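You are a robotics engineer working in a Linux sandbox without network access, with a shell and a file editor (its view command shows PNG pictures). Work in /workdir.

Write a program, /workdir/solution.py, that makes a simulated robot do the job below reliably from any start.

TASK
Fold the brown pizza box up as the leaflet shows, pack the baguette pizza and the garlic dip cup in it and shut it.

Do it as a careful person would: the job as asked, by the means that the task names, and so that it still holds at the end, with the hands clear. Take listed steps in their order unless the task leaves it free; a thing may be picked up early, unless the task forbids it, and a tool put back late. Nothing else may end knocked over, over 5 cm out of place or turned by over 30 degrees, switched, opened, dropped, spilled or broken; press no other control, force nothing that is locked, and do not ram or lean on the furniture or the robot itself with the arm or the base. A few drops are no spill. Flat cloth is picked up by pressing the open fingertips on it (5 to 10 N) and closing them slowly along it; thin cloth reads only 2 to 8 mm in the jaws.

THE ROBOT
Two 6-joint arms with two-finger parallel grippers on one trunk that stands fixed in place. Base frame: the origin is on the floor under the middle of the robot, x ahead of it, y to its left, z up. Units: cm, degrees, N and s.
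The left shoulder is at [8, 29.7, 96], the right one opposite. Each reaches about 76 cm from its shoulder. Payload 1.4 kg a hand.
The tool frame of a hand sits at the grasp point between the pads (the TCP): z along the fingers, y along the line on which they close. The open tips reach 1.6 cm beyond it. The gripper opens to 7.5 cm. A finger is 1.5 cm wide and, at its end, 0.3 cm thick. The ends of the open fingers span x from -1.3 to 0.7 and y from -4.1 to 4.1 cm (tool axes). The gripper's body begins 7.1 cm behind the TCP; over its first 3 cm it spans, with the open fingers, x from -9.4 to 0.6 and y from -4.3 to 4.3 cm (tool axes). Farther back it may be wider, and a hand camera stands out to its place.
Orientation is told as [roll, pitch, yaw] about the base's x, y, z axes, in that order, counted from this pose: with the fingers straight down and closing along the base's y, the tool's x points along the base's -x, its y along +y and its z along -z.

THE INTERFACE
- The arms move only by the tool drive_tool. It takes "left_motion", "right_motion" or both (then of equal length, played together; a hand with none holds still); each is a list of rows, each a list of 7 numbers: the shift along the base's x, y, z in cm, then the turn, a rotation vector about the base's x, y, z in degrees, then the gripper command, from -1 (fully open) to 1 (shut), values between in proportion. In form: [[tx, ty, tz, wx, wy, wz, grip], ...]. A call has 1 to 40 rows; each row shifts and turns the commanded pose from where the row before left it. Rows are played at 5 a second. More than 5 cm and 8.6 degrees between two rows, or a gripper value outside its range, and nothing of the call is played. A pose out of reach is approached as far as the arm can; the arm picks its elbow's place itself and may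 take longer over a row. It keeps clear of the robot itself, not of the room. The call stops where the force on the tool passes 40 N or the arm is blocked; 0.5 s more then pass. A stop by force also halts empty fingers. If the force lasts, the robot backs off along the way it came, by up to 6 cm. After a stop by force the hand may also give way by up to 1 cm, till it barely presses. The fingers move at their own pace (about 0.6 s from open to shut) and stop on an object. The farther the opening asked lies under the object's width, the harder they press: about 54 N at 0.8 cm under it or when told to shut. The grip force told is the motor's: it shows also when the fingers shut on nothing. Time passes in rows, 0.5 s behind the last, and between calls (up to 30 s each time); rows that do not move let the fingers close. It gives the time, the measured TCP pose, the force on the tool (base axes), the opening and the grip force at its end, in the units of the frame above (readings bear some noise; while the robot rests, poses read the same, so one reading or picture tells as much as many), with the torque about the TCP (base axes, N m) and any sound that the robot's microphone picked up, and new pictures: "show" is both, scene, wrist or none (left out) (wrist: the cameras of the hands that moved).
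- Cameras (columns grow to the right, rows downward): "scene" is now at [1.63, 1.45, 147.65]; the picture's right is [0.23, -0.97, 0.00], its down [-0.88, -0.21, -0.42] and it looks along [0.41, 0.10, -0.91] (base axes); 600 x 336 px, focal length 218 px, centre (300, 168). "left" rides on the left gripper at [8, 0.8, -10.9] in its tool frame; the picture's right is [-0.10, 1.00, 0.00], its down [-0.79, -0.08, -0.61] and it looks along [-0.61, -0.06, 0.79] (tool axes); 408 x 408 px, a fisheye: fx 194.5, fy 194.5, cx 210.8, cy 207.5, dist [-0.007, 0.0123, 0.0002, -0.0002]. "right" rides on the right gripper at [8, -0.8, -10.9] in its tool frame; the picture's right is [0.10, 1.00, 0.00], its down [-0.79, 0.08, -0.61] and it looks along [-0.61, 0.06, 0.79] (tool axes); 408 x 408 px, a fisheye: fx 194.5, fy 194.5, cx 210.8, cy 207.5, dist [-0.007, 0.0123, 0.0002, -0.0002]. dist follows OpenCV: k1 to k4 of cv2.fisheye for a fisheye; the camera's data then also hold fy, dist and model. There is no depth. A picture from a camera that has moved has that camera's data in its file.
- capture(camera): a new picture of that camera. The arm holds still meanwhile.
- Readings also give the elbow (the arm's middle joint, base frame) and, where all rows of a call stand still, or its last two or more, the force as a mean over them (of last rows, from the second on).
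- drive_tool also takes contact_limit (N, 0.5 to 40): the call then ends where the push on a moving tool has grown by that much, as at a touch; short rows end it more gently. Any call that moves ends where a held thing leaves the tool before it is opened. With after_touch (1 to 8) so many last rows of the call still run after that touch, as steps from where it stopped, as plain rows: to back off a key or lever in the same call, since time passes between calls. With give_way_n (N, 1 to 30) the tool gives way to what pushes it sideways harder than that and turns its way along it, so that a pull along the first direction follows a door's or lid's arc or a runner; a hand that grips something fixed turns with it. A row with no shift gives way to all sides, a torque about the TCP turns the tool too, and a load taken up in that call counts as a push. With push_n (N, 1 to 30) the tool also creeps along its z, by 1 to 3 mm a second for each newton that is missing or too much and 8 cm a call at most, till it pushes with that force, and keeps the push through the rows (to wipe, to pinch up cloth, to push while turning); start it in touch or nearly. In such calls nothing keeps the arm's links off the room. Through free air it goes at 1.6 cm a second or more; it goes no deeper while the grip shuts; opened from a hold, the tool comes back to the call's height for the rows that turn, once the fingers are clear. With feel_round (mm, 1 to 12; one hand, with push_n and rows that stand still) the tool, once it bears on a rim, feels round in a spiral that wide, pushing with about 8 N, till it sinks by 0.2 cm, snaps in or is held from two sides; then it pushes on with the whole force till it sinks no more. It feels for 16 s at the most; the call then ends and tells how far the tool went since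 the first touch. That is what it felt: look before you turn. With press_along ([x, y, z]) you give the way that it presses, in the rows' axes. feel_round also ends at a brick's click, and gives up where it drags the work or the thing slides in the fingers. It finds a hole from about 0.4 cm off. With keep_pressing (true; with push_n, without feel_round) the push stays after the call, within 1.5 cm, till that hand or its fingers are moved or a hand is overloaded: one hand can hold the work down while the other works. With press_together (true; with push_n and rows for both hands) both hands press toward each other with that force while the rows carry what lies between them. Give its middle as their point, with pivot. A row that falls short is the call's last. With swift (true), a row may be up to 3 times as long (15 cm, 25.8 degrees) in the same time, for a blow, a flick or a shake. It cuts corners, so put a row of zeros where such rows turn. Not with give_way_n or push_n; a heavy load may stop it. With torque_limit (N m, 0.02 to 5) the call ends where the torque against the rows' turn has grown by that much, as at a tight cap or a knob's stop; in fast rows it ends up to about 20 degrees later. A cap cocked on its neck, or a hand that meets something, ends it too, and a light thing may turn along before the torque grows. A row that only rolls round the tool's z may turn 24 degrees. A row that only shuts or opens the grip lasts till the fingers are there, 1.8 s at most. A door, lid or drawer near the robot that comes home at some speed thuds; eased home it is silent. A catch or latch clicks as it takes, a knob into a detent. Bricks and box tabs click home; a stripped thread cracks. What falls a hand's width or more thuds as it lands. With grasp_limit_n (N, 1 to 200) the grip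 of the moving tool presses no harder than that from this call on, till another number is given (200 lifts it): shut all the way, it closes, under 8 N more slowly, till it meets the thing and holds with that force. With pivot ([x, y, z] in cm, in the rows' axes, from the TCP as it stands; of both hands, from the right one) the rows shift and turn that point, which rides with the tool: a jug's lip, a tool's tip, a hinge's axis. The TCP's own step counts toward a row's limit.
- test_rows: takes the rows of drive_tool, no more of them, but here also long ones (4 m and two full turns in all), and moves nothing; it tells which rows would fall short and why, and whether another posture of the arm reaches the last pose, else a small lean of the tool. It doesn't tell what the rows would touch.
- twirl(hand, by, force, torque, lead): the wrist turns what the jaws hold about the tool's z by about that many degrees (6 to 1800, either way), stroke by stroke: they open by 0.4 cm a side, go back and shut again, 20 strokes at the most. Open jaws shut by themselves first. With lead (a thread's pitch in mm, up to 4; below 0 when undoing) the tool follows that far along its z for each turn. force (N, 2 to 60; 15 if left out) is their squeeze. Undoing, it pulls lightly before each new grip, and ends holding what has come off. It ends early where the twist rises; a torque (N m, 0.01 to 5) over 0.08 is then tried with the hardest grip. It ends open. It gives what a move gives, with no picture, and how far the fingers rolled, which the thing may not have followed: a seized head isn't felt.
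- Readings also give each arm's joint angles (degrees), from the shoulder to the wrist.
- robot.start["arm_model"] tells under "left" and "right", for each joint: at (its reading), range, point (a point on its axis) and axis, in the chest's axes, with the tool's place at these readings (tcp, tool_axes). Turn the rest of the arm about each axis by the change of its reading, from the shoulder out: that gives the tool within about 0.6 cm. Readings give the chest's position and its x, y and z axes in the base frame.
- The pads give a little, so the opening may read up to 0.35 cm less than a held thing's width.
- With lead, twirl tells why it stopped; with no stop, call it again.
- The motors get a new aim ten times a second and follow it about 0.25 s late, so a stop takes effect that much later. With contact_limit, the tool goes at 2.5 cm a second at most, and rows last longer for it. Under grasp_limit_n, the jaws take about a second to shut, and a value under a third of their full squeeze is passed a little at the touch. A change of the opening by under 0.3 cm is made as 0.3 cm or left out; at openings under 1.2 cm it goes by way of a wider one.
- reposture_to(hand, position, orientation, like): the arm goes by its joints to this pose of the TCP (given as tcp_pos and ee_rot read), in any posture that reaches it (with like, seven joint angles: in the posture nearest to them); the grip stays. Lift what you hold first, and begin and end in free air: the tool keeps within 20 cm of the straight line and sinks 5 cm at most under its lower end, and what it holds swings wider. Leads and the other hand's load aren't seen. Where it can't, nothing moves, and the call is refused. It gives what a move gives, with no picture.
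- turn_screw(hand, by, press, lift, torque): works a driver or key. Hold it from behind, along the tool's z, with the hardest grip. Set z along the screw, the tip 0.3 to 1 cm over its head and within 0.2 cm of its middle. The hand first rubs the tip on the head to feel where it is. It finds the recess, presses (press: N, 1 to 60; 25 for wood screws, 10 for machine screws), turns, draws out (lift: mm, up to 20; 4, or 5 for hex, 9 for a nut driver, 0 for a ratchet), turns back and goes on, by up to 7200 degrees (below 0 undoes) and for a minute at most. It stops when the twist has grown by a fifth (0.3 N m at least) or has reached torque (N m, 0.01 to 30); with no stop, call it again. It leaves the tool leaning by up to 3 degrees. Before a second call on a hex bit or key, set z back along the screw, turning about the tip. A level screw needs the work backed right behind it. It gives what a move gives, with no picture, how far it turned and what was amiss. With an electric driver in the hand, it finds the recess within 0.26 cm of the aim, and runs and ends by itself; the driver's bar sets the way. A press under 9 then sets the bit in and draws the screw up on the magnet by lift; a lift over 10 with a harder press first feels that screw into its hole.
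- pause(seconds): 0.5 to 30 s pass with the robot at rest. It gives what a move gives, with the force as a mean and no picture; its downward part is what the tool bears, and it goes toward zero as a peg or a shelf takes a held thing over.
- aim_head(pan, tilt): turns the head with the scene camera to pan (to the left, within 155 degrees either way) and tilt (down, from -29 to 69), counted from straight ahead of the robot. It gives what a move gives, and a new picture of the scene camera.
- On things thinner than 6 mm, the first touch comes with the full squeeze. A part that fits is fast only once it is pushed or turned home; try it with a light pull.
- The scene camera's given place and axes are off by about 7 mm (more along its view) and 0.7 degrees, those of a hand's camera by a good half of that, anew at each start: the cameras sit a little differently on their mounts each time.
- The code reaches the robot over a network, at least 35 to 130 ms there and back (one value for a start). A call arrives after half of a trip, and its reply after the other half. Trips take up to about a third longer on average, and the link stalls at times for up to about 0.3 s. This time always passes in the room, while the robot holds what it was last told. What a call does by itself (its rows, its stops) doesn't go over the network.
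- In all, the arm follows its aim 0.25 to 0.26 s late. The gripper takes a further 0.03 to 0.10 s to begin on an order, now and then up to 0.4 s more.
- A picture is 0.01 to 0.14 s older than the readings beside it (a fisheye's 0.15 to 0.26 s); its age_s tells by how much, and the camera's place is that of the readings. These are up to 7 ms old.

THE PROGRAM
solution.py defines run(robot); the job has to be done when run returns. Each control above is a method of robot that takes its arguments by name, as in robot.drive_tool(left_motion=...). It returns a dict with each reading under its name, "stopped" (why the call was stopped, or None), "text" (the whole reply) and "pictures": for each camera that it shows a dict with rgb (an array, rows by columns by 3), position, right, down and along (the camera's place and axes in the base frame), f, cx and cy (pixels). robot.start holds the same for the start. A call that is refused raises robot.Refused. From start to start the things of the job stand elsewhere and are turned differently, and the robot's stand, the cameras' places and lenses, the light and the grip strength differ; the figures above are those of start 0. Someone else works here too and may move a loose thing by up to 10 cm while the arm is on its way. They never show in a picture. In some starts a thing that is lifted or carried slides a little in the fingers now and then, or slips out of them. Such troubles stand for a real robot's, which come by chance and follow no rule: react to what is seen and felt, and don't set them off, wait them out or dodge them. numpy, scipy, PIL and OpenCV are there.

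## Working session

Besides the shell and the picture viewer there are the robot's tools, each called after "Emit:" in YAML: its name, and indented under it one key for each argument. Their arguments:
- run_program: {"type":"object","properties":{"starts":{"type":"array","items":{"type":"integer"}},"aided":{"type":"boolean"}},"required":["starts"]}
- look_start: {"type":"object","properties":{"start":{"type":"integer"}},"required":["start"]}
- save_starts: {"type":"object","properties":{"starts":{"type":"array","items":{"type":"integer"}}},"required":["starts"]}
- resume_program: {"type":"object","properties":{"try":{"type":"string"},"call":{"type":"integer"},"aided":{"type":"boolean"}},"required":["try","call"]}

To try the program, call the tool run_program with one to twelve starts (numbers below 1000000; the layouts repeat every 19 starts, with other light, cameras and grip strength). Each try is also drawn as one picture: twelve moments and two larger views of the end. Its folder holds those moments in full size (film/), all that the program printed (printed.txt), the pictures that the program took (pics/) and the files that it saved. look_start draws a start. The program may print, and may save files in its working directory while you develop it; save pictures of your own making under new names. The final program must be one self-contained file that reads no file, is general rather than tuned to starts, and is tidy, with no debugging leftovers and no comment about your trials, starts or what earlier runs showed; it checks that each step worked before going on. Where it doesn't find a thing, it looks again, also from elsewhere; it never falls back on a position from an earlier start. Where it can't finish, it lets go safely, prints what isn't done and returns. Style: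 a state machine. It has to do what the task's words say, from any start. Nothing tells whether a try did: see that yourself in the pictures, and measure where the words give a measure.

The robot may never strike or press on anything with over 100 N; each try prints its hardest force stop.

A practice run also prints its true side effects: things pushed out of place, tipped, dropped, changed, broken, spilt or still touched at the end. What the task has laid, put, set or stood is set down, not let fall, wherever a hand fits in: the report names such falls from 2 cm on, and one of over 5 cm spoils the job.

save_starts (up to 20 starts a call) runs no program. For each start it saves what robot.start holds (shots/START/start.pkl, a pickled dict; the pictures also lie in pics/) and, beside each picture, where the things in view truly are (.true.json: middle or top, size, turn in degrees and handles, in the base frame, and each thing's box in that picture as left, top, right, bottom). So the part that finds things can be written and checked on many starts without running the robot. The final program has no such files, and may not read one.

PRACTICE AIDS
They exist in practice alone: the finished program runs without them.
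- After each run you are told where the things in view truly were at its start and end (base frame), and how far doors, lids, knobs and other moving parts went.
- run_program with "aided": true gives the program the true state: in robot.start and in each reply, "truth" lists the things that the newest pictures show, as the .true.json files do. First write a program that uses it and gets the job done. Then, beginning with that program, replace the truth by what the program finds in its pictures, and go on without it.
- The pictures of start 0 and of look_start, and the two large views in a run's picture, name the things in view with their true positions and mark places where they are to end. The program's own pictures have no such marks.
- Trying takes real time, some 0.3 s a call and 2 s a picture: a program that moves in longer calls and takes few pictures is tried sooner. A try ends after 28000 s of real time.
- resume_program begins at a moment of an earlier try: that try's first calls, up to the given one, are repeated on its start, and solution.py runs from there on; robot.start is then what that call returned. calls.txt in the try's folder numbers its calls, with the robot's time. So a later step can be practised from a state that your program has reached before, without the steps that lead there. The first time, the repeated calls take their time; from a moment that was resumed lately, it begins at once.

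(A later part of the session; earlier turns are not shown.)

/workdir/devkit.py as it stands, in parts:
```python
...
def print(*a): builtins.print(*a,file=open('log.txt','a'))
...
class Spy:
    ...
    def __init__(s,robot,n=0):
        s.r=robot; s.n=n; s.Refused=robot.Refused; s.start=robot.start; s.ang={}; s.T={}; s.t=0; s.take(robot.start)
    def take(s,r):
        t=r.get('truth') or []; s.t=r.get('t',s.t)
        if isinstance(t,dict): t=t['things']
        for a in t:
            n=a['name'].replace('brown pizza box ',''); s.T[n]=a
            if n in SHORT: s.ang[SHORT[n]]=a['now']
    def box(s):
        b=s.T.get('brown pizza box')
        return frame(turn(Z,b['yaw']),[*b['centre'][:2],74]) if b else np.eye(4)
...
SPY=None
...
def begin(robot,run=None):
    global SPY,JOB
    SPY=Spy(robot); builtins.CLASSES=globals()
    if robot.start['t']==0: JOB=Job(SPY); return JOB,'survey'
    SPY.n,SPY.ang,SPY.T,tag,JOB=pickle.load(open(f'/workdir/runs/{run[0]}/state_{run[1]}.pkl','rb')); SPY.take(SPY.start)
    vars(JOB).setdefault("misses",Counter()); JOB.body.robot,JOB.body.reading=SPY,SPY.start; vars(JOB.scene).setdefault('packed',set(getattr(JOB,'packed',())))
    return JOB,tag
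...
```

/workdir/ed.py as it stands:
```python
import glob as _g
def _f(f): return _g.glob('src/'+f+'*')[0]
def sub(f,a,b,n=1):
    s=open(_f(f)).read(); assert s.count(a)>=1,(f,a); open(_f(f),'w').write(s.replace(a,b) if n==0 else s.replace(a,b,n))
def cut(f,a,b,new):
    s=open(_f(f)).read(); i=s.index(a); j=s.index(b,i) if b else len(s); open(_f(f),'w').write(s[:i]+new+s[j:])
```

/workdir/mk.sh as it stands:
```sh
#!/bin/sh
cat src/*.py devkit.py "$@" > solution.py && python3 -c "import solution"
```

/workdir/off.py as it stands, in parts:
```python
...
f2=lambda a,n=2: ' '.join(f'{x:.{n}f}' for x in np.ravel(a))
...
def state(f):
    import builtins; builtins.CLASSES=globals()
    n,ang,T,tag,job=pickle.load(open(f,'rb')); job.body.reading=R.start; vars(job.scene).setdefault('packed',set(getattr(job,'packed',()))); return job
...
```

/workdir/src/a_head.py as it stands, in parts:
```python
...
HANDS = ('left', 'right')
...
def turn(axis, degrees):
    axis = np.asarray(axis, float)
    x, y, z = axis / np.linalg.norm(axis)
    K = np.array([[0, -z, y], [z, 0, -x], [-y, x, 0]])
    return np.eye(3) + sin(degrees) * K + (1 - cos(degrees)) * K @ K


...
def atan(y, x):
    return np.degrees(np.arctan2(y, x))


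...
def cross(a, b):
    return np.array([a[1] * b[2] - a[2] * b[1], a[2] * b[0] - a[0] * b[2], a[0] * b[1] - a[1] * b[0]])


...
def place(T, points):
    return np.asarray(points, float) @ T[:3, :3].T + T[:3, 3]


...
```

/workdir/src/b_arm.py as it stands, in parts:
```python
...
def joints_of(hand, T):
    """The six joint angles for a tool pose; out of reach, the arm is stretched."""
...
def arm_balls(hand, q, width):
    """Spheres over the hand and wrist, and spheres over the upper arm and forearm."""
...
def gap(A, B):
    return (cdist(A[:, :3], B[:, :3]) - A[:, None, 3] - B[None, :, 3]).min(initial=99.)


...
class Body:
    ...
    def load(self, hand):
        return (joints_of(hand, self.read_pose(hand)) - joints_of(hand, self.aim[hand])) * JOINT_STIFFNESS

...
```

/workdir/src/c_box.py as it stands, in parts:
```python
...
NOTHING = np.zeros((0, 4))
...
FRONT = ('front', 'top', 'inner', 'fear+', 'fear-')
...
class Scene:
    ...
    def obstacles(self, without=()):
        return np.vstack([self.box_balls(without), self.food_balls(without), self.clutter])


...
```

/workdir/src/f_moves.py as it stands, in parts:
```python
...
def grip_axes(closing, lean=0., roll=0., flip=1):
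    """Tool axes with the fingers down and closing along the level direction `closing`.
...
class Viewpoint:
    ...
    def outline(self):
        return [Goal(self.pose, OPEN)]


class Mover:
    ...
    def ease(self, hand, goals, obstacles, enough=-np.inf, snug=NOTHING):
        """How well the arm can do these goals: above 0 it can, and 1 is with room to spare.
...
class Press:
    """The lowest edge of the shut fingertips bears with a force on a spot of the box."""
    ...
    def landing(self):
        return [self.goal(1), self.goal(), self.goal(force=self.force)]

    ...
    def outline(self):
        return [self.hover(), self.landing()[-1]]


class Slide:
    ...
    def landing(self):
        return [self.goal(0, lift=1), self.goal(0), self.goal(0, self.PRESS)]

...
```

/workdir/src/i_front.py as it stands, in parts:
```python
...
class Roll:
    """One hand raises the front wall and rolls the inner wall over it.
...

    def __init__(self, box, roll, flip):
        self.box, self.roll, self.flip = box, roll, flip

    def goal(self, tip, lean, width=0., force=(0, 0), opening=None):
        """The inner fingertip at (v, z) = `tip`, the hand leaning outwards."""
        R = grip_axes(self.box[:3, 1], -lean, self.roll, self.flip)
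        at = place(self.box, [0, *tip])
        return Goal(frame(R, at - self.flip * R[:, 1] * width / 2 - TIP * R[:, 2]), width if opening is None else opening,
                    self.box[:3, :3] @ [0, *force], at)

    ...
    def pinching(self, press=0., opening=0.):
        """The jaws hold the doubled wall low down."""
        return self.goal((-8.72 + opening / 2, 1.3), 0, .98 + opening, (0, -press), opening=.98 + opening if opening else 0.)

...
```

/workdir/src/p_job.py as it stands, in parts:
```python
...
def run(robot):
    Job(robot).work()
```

```bash
cd /workdir && for k in 4 12 25 19 22 27 32 21 24 30; do echo "-- $k"; awk '/=== roll_front/{p=1} p{print} /=== (lock_front|recover)/{if(p)exit}' runs/072_start$k/log.txt | grep -v "see\|felt\|STROKE" | cut -c1-170; done
```

```text
-- 4
=== roll_front at #324 t=785 #324 
  -> #332 top=7 inner=2
  -> #344 top=13 inner=5
=== lock_front at #367 t=888 #367 side-=88 fear-=90 front=90 top=73 inner=105 side+=88 fear+=90
-- 12
=== roll_front at #286 t=708 #286 
  -> #294 top=7
  -> #306 top=13 inner=4
  #329 ! heard: click, click
=== lock_front at #331 t=815 #331 side-=89 fear-=90 front=89 top=79 inner=100 fear+=90
-- 25
=== roll_front at #341 t=810 #341 
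  -> #349 top=6 inner=-1
  -> #359 top=10
  -> #372 top=15
  #392 ! heard: click, click
=== lock_front at #394 t=936 #394 side-=89 fear-=90 front=89 top=80 inner=99 fear+=90
-- 19
=== roll_front at #276 t=693 #276 
  -> #284 top=7
  -> #294 top=13
  #315 box moved -0.2 -0.7 -1.0
  #315 ! stopped in row 14 (left hand): the force on the tool passed its limit at 40 N (the readings are from after the
roll_front: the inner wall does not roll over
  #318 ! left hand out of reach, approached as far as the arm can: row 18 (row 18: joint 4 at its end (1 is at the shou
=== roll_front at #322 t=798 #322 front=47 top=42 inner=42
roll_front: the inner wall does not roll over
=== roll_front at #347 t=857 #347 front=52 top=56 inner=35
  #360 ! stopped in row 6 (right hand): the force on the tool passed its limit at 60 N (the readings are from after the
=== lock_front at #365 t=904 #365 front=58 top=17 side+=87 inner=27
-- 22
=== roll_front at #280 t=704 #280 
  -> #288 top=8
  -> #298 top=14
  -> #308 top=17
  #323 ! stopped in row 9 (right hand): the held thing left the tool; the commanded pose is now the measured one
  #328 box moved 0.0 1.2 0.0
roll_front: the inner wall does not roll over
  #331 ! left hand out of reach, approached as far as the arm can: row 17 (row 17: joint 4 at its end (1 is at the shou
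=== roll_front at #335 t=831 #335 front=43 top=47 inner=42
  #347 ! stopped in row 6 (right hand): the force on the tool passed its limit at 40 N (the readings are from after the
  #350 box moved 0.6 0.8 1.0
  #354 box moved 0.0 0.5 -1.0
=== lock_front at #355 t=885 #355 side-=81 front=50 top=15 inner=28
-- 27
=== roll_front at #263 t=673 #263 
  -> #271 top=8
  -> #281 top=15
  #302 ! stopped in row 14 (left hand): the force on the tool passed its limit at 40 N (the readings are from after the
roll_front: the inner wall does not roll over
  #305 ! left hand out of reach, approached as far as the arm can: row 19 (row 19: joint 4 at its end (1 is at the shou
=== roll_front at #309 t=780 #309 inner=44 top=40 front=42
  #311 box moved -0.2 1.6 -1.0
  #316 box moved -0.2 -0.5 -1.0
  -> #322 inner=39 top=47 front=13
=== roll_front at #331 t=837 #331 
=== roll_front at #340 t=858 #340 
=== roll_front at #349 t=878 #349 
=== roll_front at #358 t=898 #358 
=== roll_front at #367 t=918 #367 
=== roll_front at #376 t=938 #376 
Not done: roll_front, lock_front, crease_lid, raise_back, pack, shut
END t=957 #383 bear-=92 wing-=0 back=-0 side-=89 lid=0 fear-=84 inner=39 top=47 front=13 bear+=88 wing+=0 flap=0 fear+=83 side+=88
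-- 32
=== roll_front at #264 t=689 #264 
  -> #272 top=8
  -> #284 top=14
roll_front: the inner wall does not roll over
=== roll_front at #314 t=802 #314 inner=42 top=44 front=47 fear+=85
  #316 box moved -0.2 -0.5 -1.0
  -> #322 top=51 front=13 fear+=83
=== roll_front at #331 t=843 #331 
=== roll_front at #340 t=863 #340 
=== roll_front at #349 t=884 #349 
=== roll_front at #358 t=904 #358 
=== roll_front at #367 t=924 #367 
=== roll_front at #376 t=944 #376 
Not done: roll_front, lock_front, crease_lid, raise_back, pack, shut
END t=964 #383 side-=85 fear-=82 bear-=90 inner=41 top=51 front=13 back=-0 side+=88 wing-=0 fear+=83 bear+=88 lid=0 flap=0 wing+=0
-- 21
=== roll_front at #280 t=684 #280 
  -> #288 top=4 inner=4
SLIDE 37.1 16.8 6.1 -> 37.0 17.0 6.0
  #295 food baguette  33.4 -9.6 121.5 true 32.8 -9.6 75.3 -58.0 0.0
CARRY right baguette 33.4 -9.6 121.5 -> 28.0 -8.8 120.0 true 32.8 -9.6 75.3 -58.0 0.0
  #298 food baguette  33.3 -9.5 121.5 true 32.8 -9.6 75.3 -58.0 0.0
  #301 ! stopped in row 6 (right hand): the held thing left the tool; the commanded pose is now the measured one
  #301 held right 4.28 6.0 0.0 -0.0 -1.0 true 32.8 -9.6 75.3 -58.0 0.0
  #302 held right 4.28 5.8 -0.0 -0.0 -1.0 true 27.3 -9.0 76.6 -60.0 1.0
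  #303 food baguette {'held': True} 27.8 -9.0 120.0 true 27.3 -9.0 76.6 -60.0 1.0
  #306 food baguette  28.1 -9.0 120.0 true 27.5 -8.9 75.3 -60.0 0.0
  slid 37.1 16.7 6.2
  -> #313 top=6 inner=10
  -> #324 inner=13
=== lock_front at #344 t=847 #344 front=52 fear-=83 top=33 inner=70
-- 24
=== roll_front at #253 t=623 #253 
  -> #261 top=6 inner=5
  -> #271 top=8 inner=13
=== lock_front at #291 t=712 #291 front=52 top=33 inner=70 fear+=84
-- 30
=== roll_front at #293 t=756 #293 
  -> #302 top=4 inner=9
  -> #312 inner=20
=== lock_front at #334 t=855 #334 front=52 top=32 inner=75
```

```bash
cd /workdir && python3 - <<'E'
s=open('devkit.py').read()
s=s.replace("""    SPY.n,SPY.ang,SPY.T,tag,JOB=pickle.load(open(f'/workdir/runs/{run[0]}/state_{run[1]}.pkl','rb')); SPY.take(SPY.start)
""","""    def miss(r):
        j=pickle.load(open(f'/workdir/runs/{r[0]}/state_{r[1]}.pkl','rb'))[4]
        return sum(np.linalg.norm(j.body.aim[h][:3,3]-robot.start[h+'_tcp_pos']) for h in HANDS)+np.linalg.norm(np.array(robot.start['pictures']['scene']['position'])[:2]*0 if 0 else 0)+abs(float([l.split()[1] for l in open(f'/workdir/runs/{r[0]}/calls.txt') if l.split()[0]==str(r[1])][0])-robot.start['t'])/5
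    if isinstance(run,list): run=min(run,key=miss)
    SPY.n,SPY.ang,SPY.T,tag,JOB=pickle.load(open(f'/workdir/runs/{run[0]}/state_{run[1]}.pkl','rb')); SPY.take(SPY.start)
""").replace("+np.linalg.norm(np.array(robot.start['pictures']['scene']['position'])[:2]*0 if 0 else 0)","")
open('devkit.py','w').write(s)
E
for k in 24 27 32 30; do sed -n '/^2[5-9][0-9] /p;/^30[0-9] /p' runs/072_start$k/calls.txt | awk '{printf "%s%s ", $1, substr($4,1,1)}'; echo; done; head -3 runs/069_start12/calls.txt; ls runs/072_start27/film
```

```text
250d 251d 252d 253c 254c 255d 256c 257d 258d 259d 260d 261d 262d 263c 264c 265d 266c 267d 268d 269d 270d 271d 272d 273c 274c 275d 276c 277d 278d 279d 280c 281d 282d 283d 284d 285d 286d 287d 288d 289d 290d 291d 292c 293d 294d 295c 296c 297d 298c 299d 300d 301d 302d 303a 304c 305c 306d 307c 308d 309d 
250d 251d 252d 253c 254c 255d 256c 257d 258d 259d 260d 261d 262d 263c 264c 265d 266c 267d 268d 269d 270d 271d 272d 273c 274c 275d 276c 277d 278d 279d 280d 281d 282d 283c 284d 285c 286c 287d 288c 289d 290d 291d 292c 293d 294d 295d 296d 297d 298d 299d 300d 301d 302d 303d 304d 305d 306d 307d 308a 309c 
250d 251d 252d 253d 254c 255c 256d 257c 258d 259d 260d 261d 262d 263d 264c 265c 266d 267c 268d 269d 270d 271d 272d 273d 274c 275d 276c 277c 278d 279c 280d 281d 282d 283d 284d 285d 286c 287d 288c 289d 290c 291c 292d 293c 294d 295d 296d 297c 298d 299d 300d 301d 302d 303d 304d 305d 306d 307d 308d 309d 
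250d 251d 252d 253d 254c 255d 256c 257d 258c 259c 260d 261c 262d 263d 264d 265c 266d 267d 268d 269d 270d 271d 272c 273c 274d 275d 276c 277d 278d 279d 280d 281d 282d 283c 284c 285d 286c 287d 288d 289d 290d 291d 292d 293c 294c 295d 296d 297c 298d 299d 300d 301d 302d 303d 304c 305c 306d 307c 308d 309d 
1 5.4 s drive_tool
2 8.2 s drive_tool
3 9.3 s aim_head
00_0s.png
01_70s.png
02_137s.png
03_298s.png
04_431s.png
05_551s.png
06_696s.png
07_789s.png
08_858s.png
09_898s.png
10_918s.png
11_957s.png
```

```bash
cd /workdir && cat > t.py <<'E'
exec(open('ed.py').read())
sub('i_front',"""    def __init__(self, box, roll, flip):
        self.box, self.roll, self.flip = box, roll, flip""","""    def __init__(self, box, u, roll, flip):
        self.box, self.u, self.roll, self.flip = box, u, roll, flip""")
sub('i_front',"at = place(self.box, [0, *tip])","at = place(self.box, [self.u, *tip])")
E
python3 t.py; cat > t.py <<'E'
exec(open('off.py').read())
job=state('runs/072_start30/state_293.pkl'); sc=job.scene; print(f2(sc.box[:2,3]),atan(sc.box[1,0],sc.box[0,0]))
def presses(F):
    for u in (7,-7):
      for yaw in range(0,360,30):
        for lean in (0,8,16):
          for az in (range(0,360,45) if lean else [0]):
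            d=sc.box[:3,:3]@turn(Z,az)@X
            yield (u,yaw,lean,az),Press(sc.box,turn(cross(Z,d),lean)@sc.box[:3,:3]@grip_axes(turn(Z,yaw)@Y),(u,-9.1,5),-F*Z)
P=[(k,p,job.mover.ease('left',p.outline(),NOTHING)) for k,p in presses(35)]
P=[(k,np.vstack(arm_balls('left',joints_of('left',p.landing()[-1].pose),0)),e) for k,p,e in P if e>.2]; print(len(P))
for flip in (1,-1):
  for roll in (0,-15,15,-28,28,-40,40):
    for u in (0,-4,4):
        r=Roll(sc.box,u,roll,flip); e=job.mover.ease('right',r.outline(),sc.obstacles(FRONT))
        g=r.pinching(); e2=job.mover.ease('right',[g],sc.obstacles(FRONT))
        if e2<0: continue
        B=np.vstack(arm_balls('right',joints_of('right',g.pose),1))
        best=[max([(round(gap(B,b),1),k) for k,b,_ in P if k[2]==l],default=None) for l in (0,8,16)]
        print(flip,roll,u,f'{e:.2f} {e2:.2f}',*best)
E
python3 t.py
```

```text
36.94 5.14 -3.1086928044544235
111
1 0 0 1.00 1.00 (np.float64(-2.7), (-7, 60, 0, 0)) (np.float64(-2.1), (-7, 270, 8, 270)) (np.float64(-1.4), (-7, 270, 16, 225))
1 0 -4 1.00 1.00 (np.float64(-2.8), (-7, 240, 0, 0)) (np.float64(-2.0), (-7, 270, 8, 135)) (np.float64(-1.3), (-7, 270, 16, 225))
1 0 4 0.80 0.80 (np.float64(-1.6), (-7, 240, 0, 0)) (np.float64(-0.8), (-7, 240, 8, 270)) (np.float64(-1.4), (-7, 270, 16, 225))
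1 -15 0 1.00 1.00 (np.float64(-3.2), (7, 60, 0, 0)) (np.float64(-2.4), (7, 0, 8, 135)) (np.float64(-1.2), (7, 330, 16, 90))
1 -15 -4 -1.45 0.63 (np.float64(1.0), (7, 60, 0, 0)) (np.float64(0.7), (7, 60, 8, 90)) (np.float64(1.0), (7, 300, 16, 90))
1 -15 4 1.00 1.00 (np.float64(-2.9), (-7, 240, 0, 0)) (np.float64(-2.0), (-7, 270, 8, 225)) (np.float64(-1.9), (-7, 270, 16, 225))
1 15 0 0.29 0.29 (np.float64(-0.8), (-7, 240, 0, 0)) (np.float64(-1.1), (-7, 210, 8, 0)) (np.float64(-1.4), (-7, 270, 16, 180))
1 15 -4 0.90 1.00 (np.float64(-1.6), (-7, 240, 0, 0)) (np.float64(-1.2), (-7, 270, 8, 225)) (np.float64(-0.9), (-7, 270, 16, 225))
1 -28 0 -1.53 1.00 (np.float64(-0.4), (7, 60, 0, 0)) (np.float64(-0.8), (7, 60, 8, 90)) (np.float64(-0.3), (7, 300, 16, 90))
1 -28 4 0.78 1.00 (np.float64(-3.0), (7, 60, 0, 0)) (np.float64(-2.6), (7, 0, 8, 135)) (np.float64(-1.7), (7, 330, 16, 90))
1 28 -4 -0.28 0.30 (np.float64(-1.9), (-7, 240, 0, 0)) (np.float64(-1.2), (-7, 270, 8, 135)) (np.float64(-1.4), (-7, 270, 16, 180))
1 -40 0 -2.07 0.91 (np.float64(1.3), (7, 60, 0, 0)) (np.float64(1.6), (7, 30, 8, 90)) (np.float64(1.8), (7, 300, 16, 90))
```

```bash
cd /workdir; ls; wc -l src/*
```

```text
L
M
S
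cal.pkl
cal1.py
cal2.py
cal3.py
cal4.py
crop.py
dev.py
devkit.py
ed.py
errors.pkl
fmap.py
fmap2.py
kin.py
lib.py
mk.sh
mock.py
mock2.py
model.py
off.py
old
pics
plan_dev.py
r.py
runs
sheet.py
shots
solution.py
src
st.py
start0
t.py
t2.py
view
vis_dev.py
x.py
x1.py
x2.py
x3.py
    70 src/a_head.py
   234 src/b_arm.py
   139 src/c_box.py
   359 src/d_sight.py
   116 src/e_bench.py
   234 src/f_moves.py
   109 src/g_fold.py
    62 src/h_ears.py
    69 src/i_front.py
   109 src/j_lid.py
    51 src/k_food.py
   107 src/l_layout.py
   300 src/m_work.py
   250 src/n_folder.py
   130 src/p_job.py
  2339 total
```

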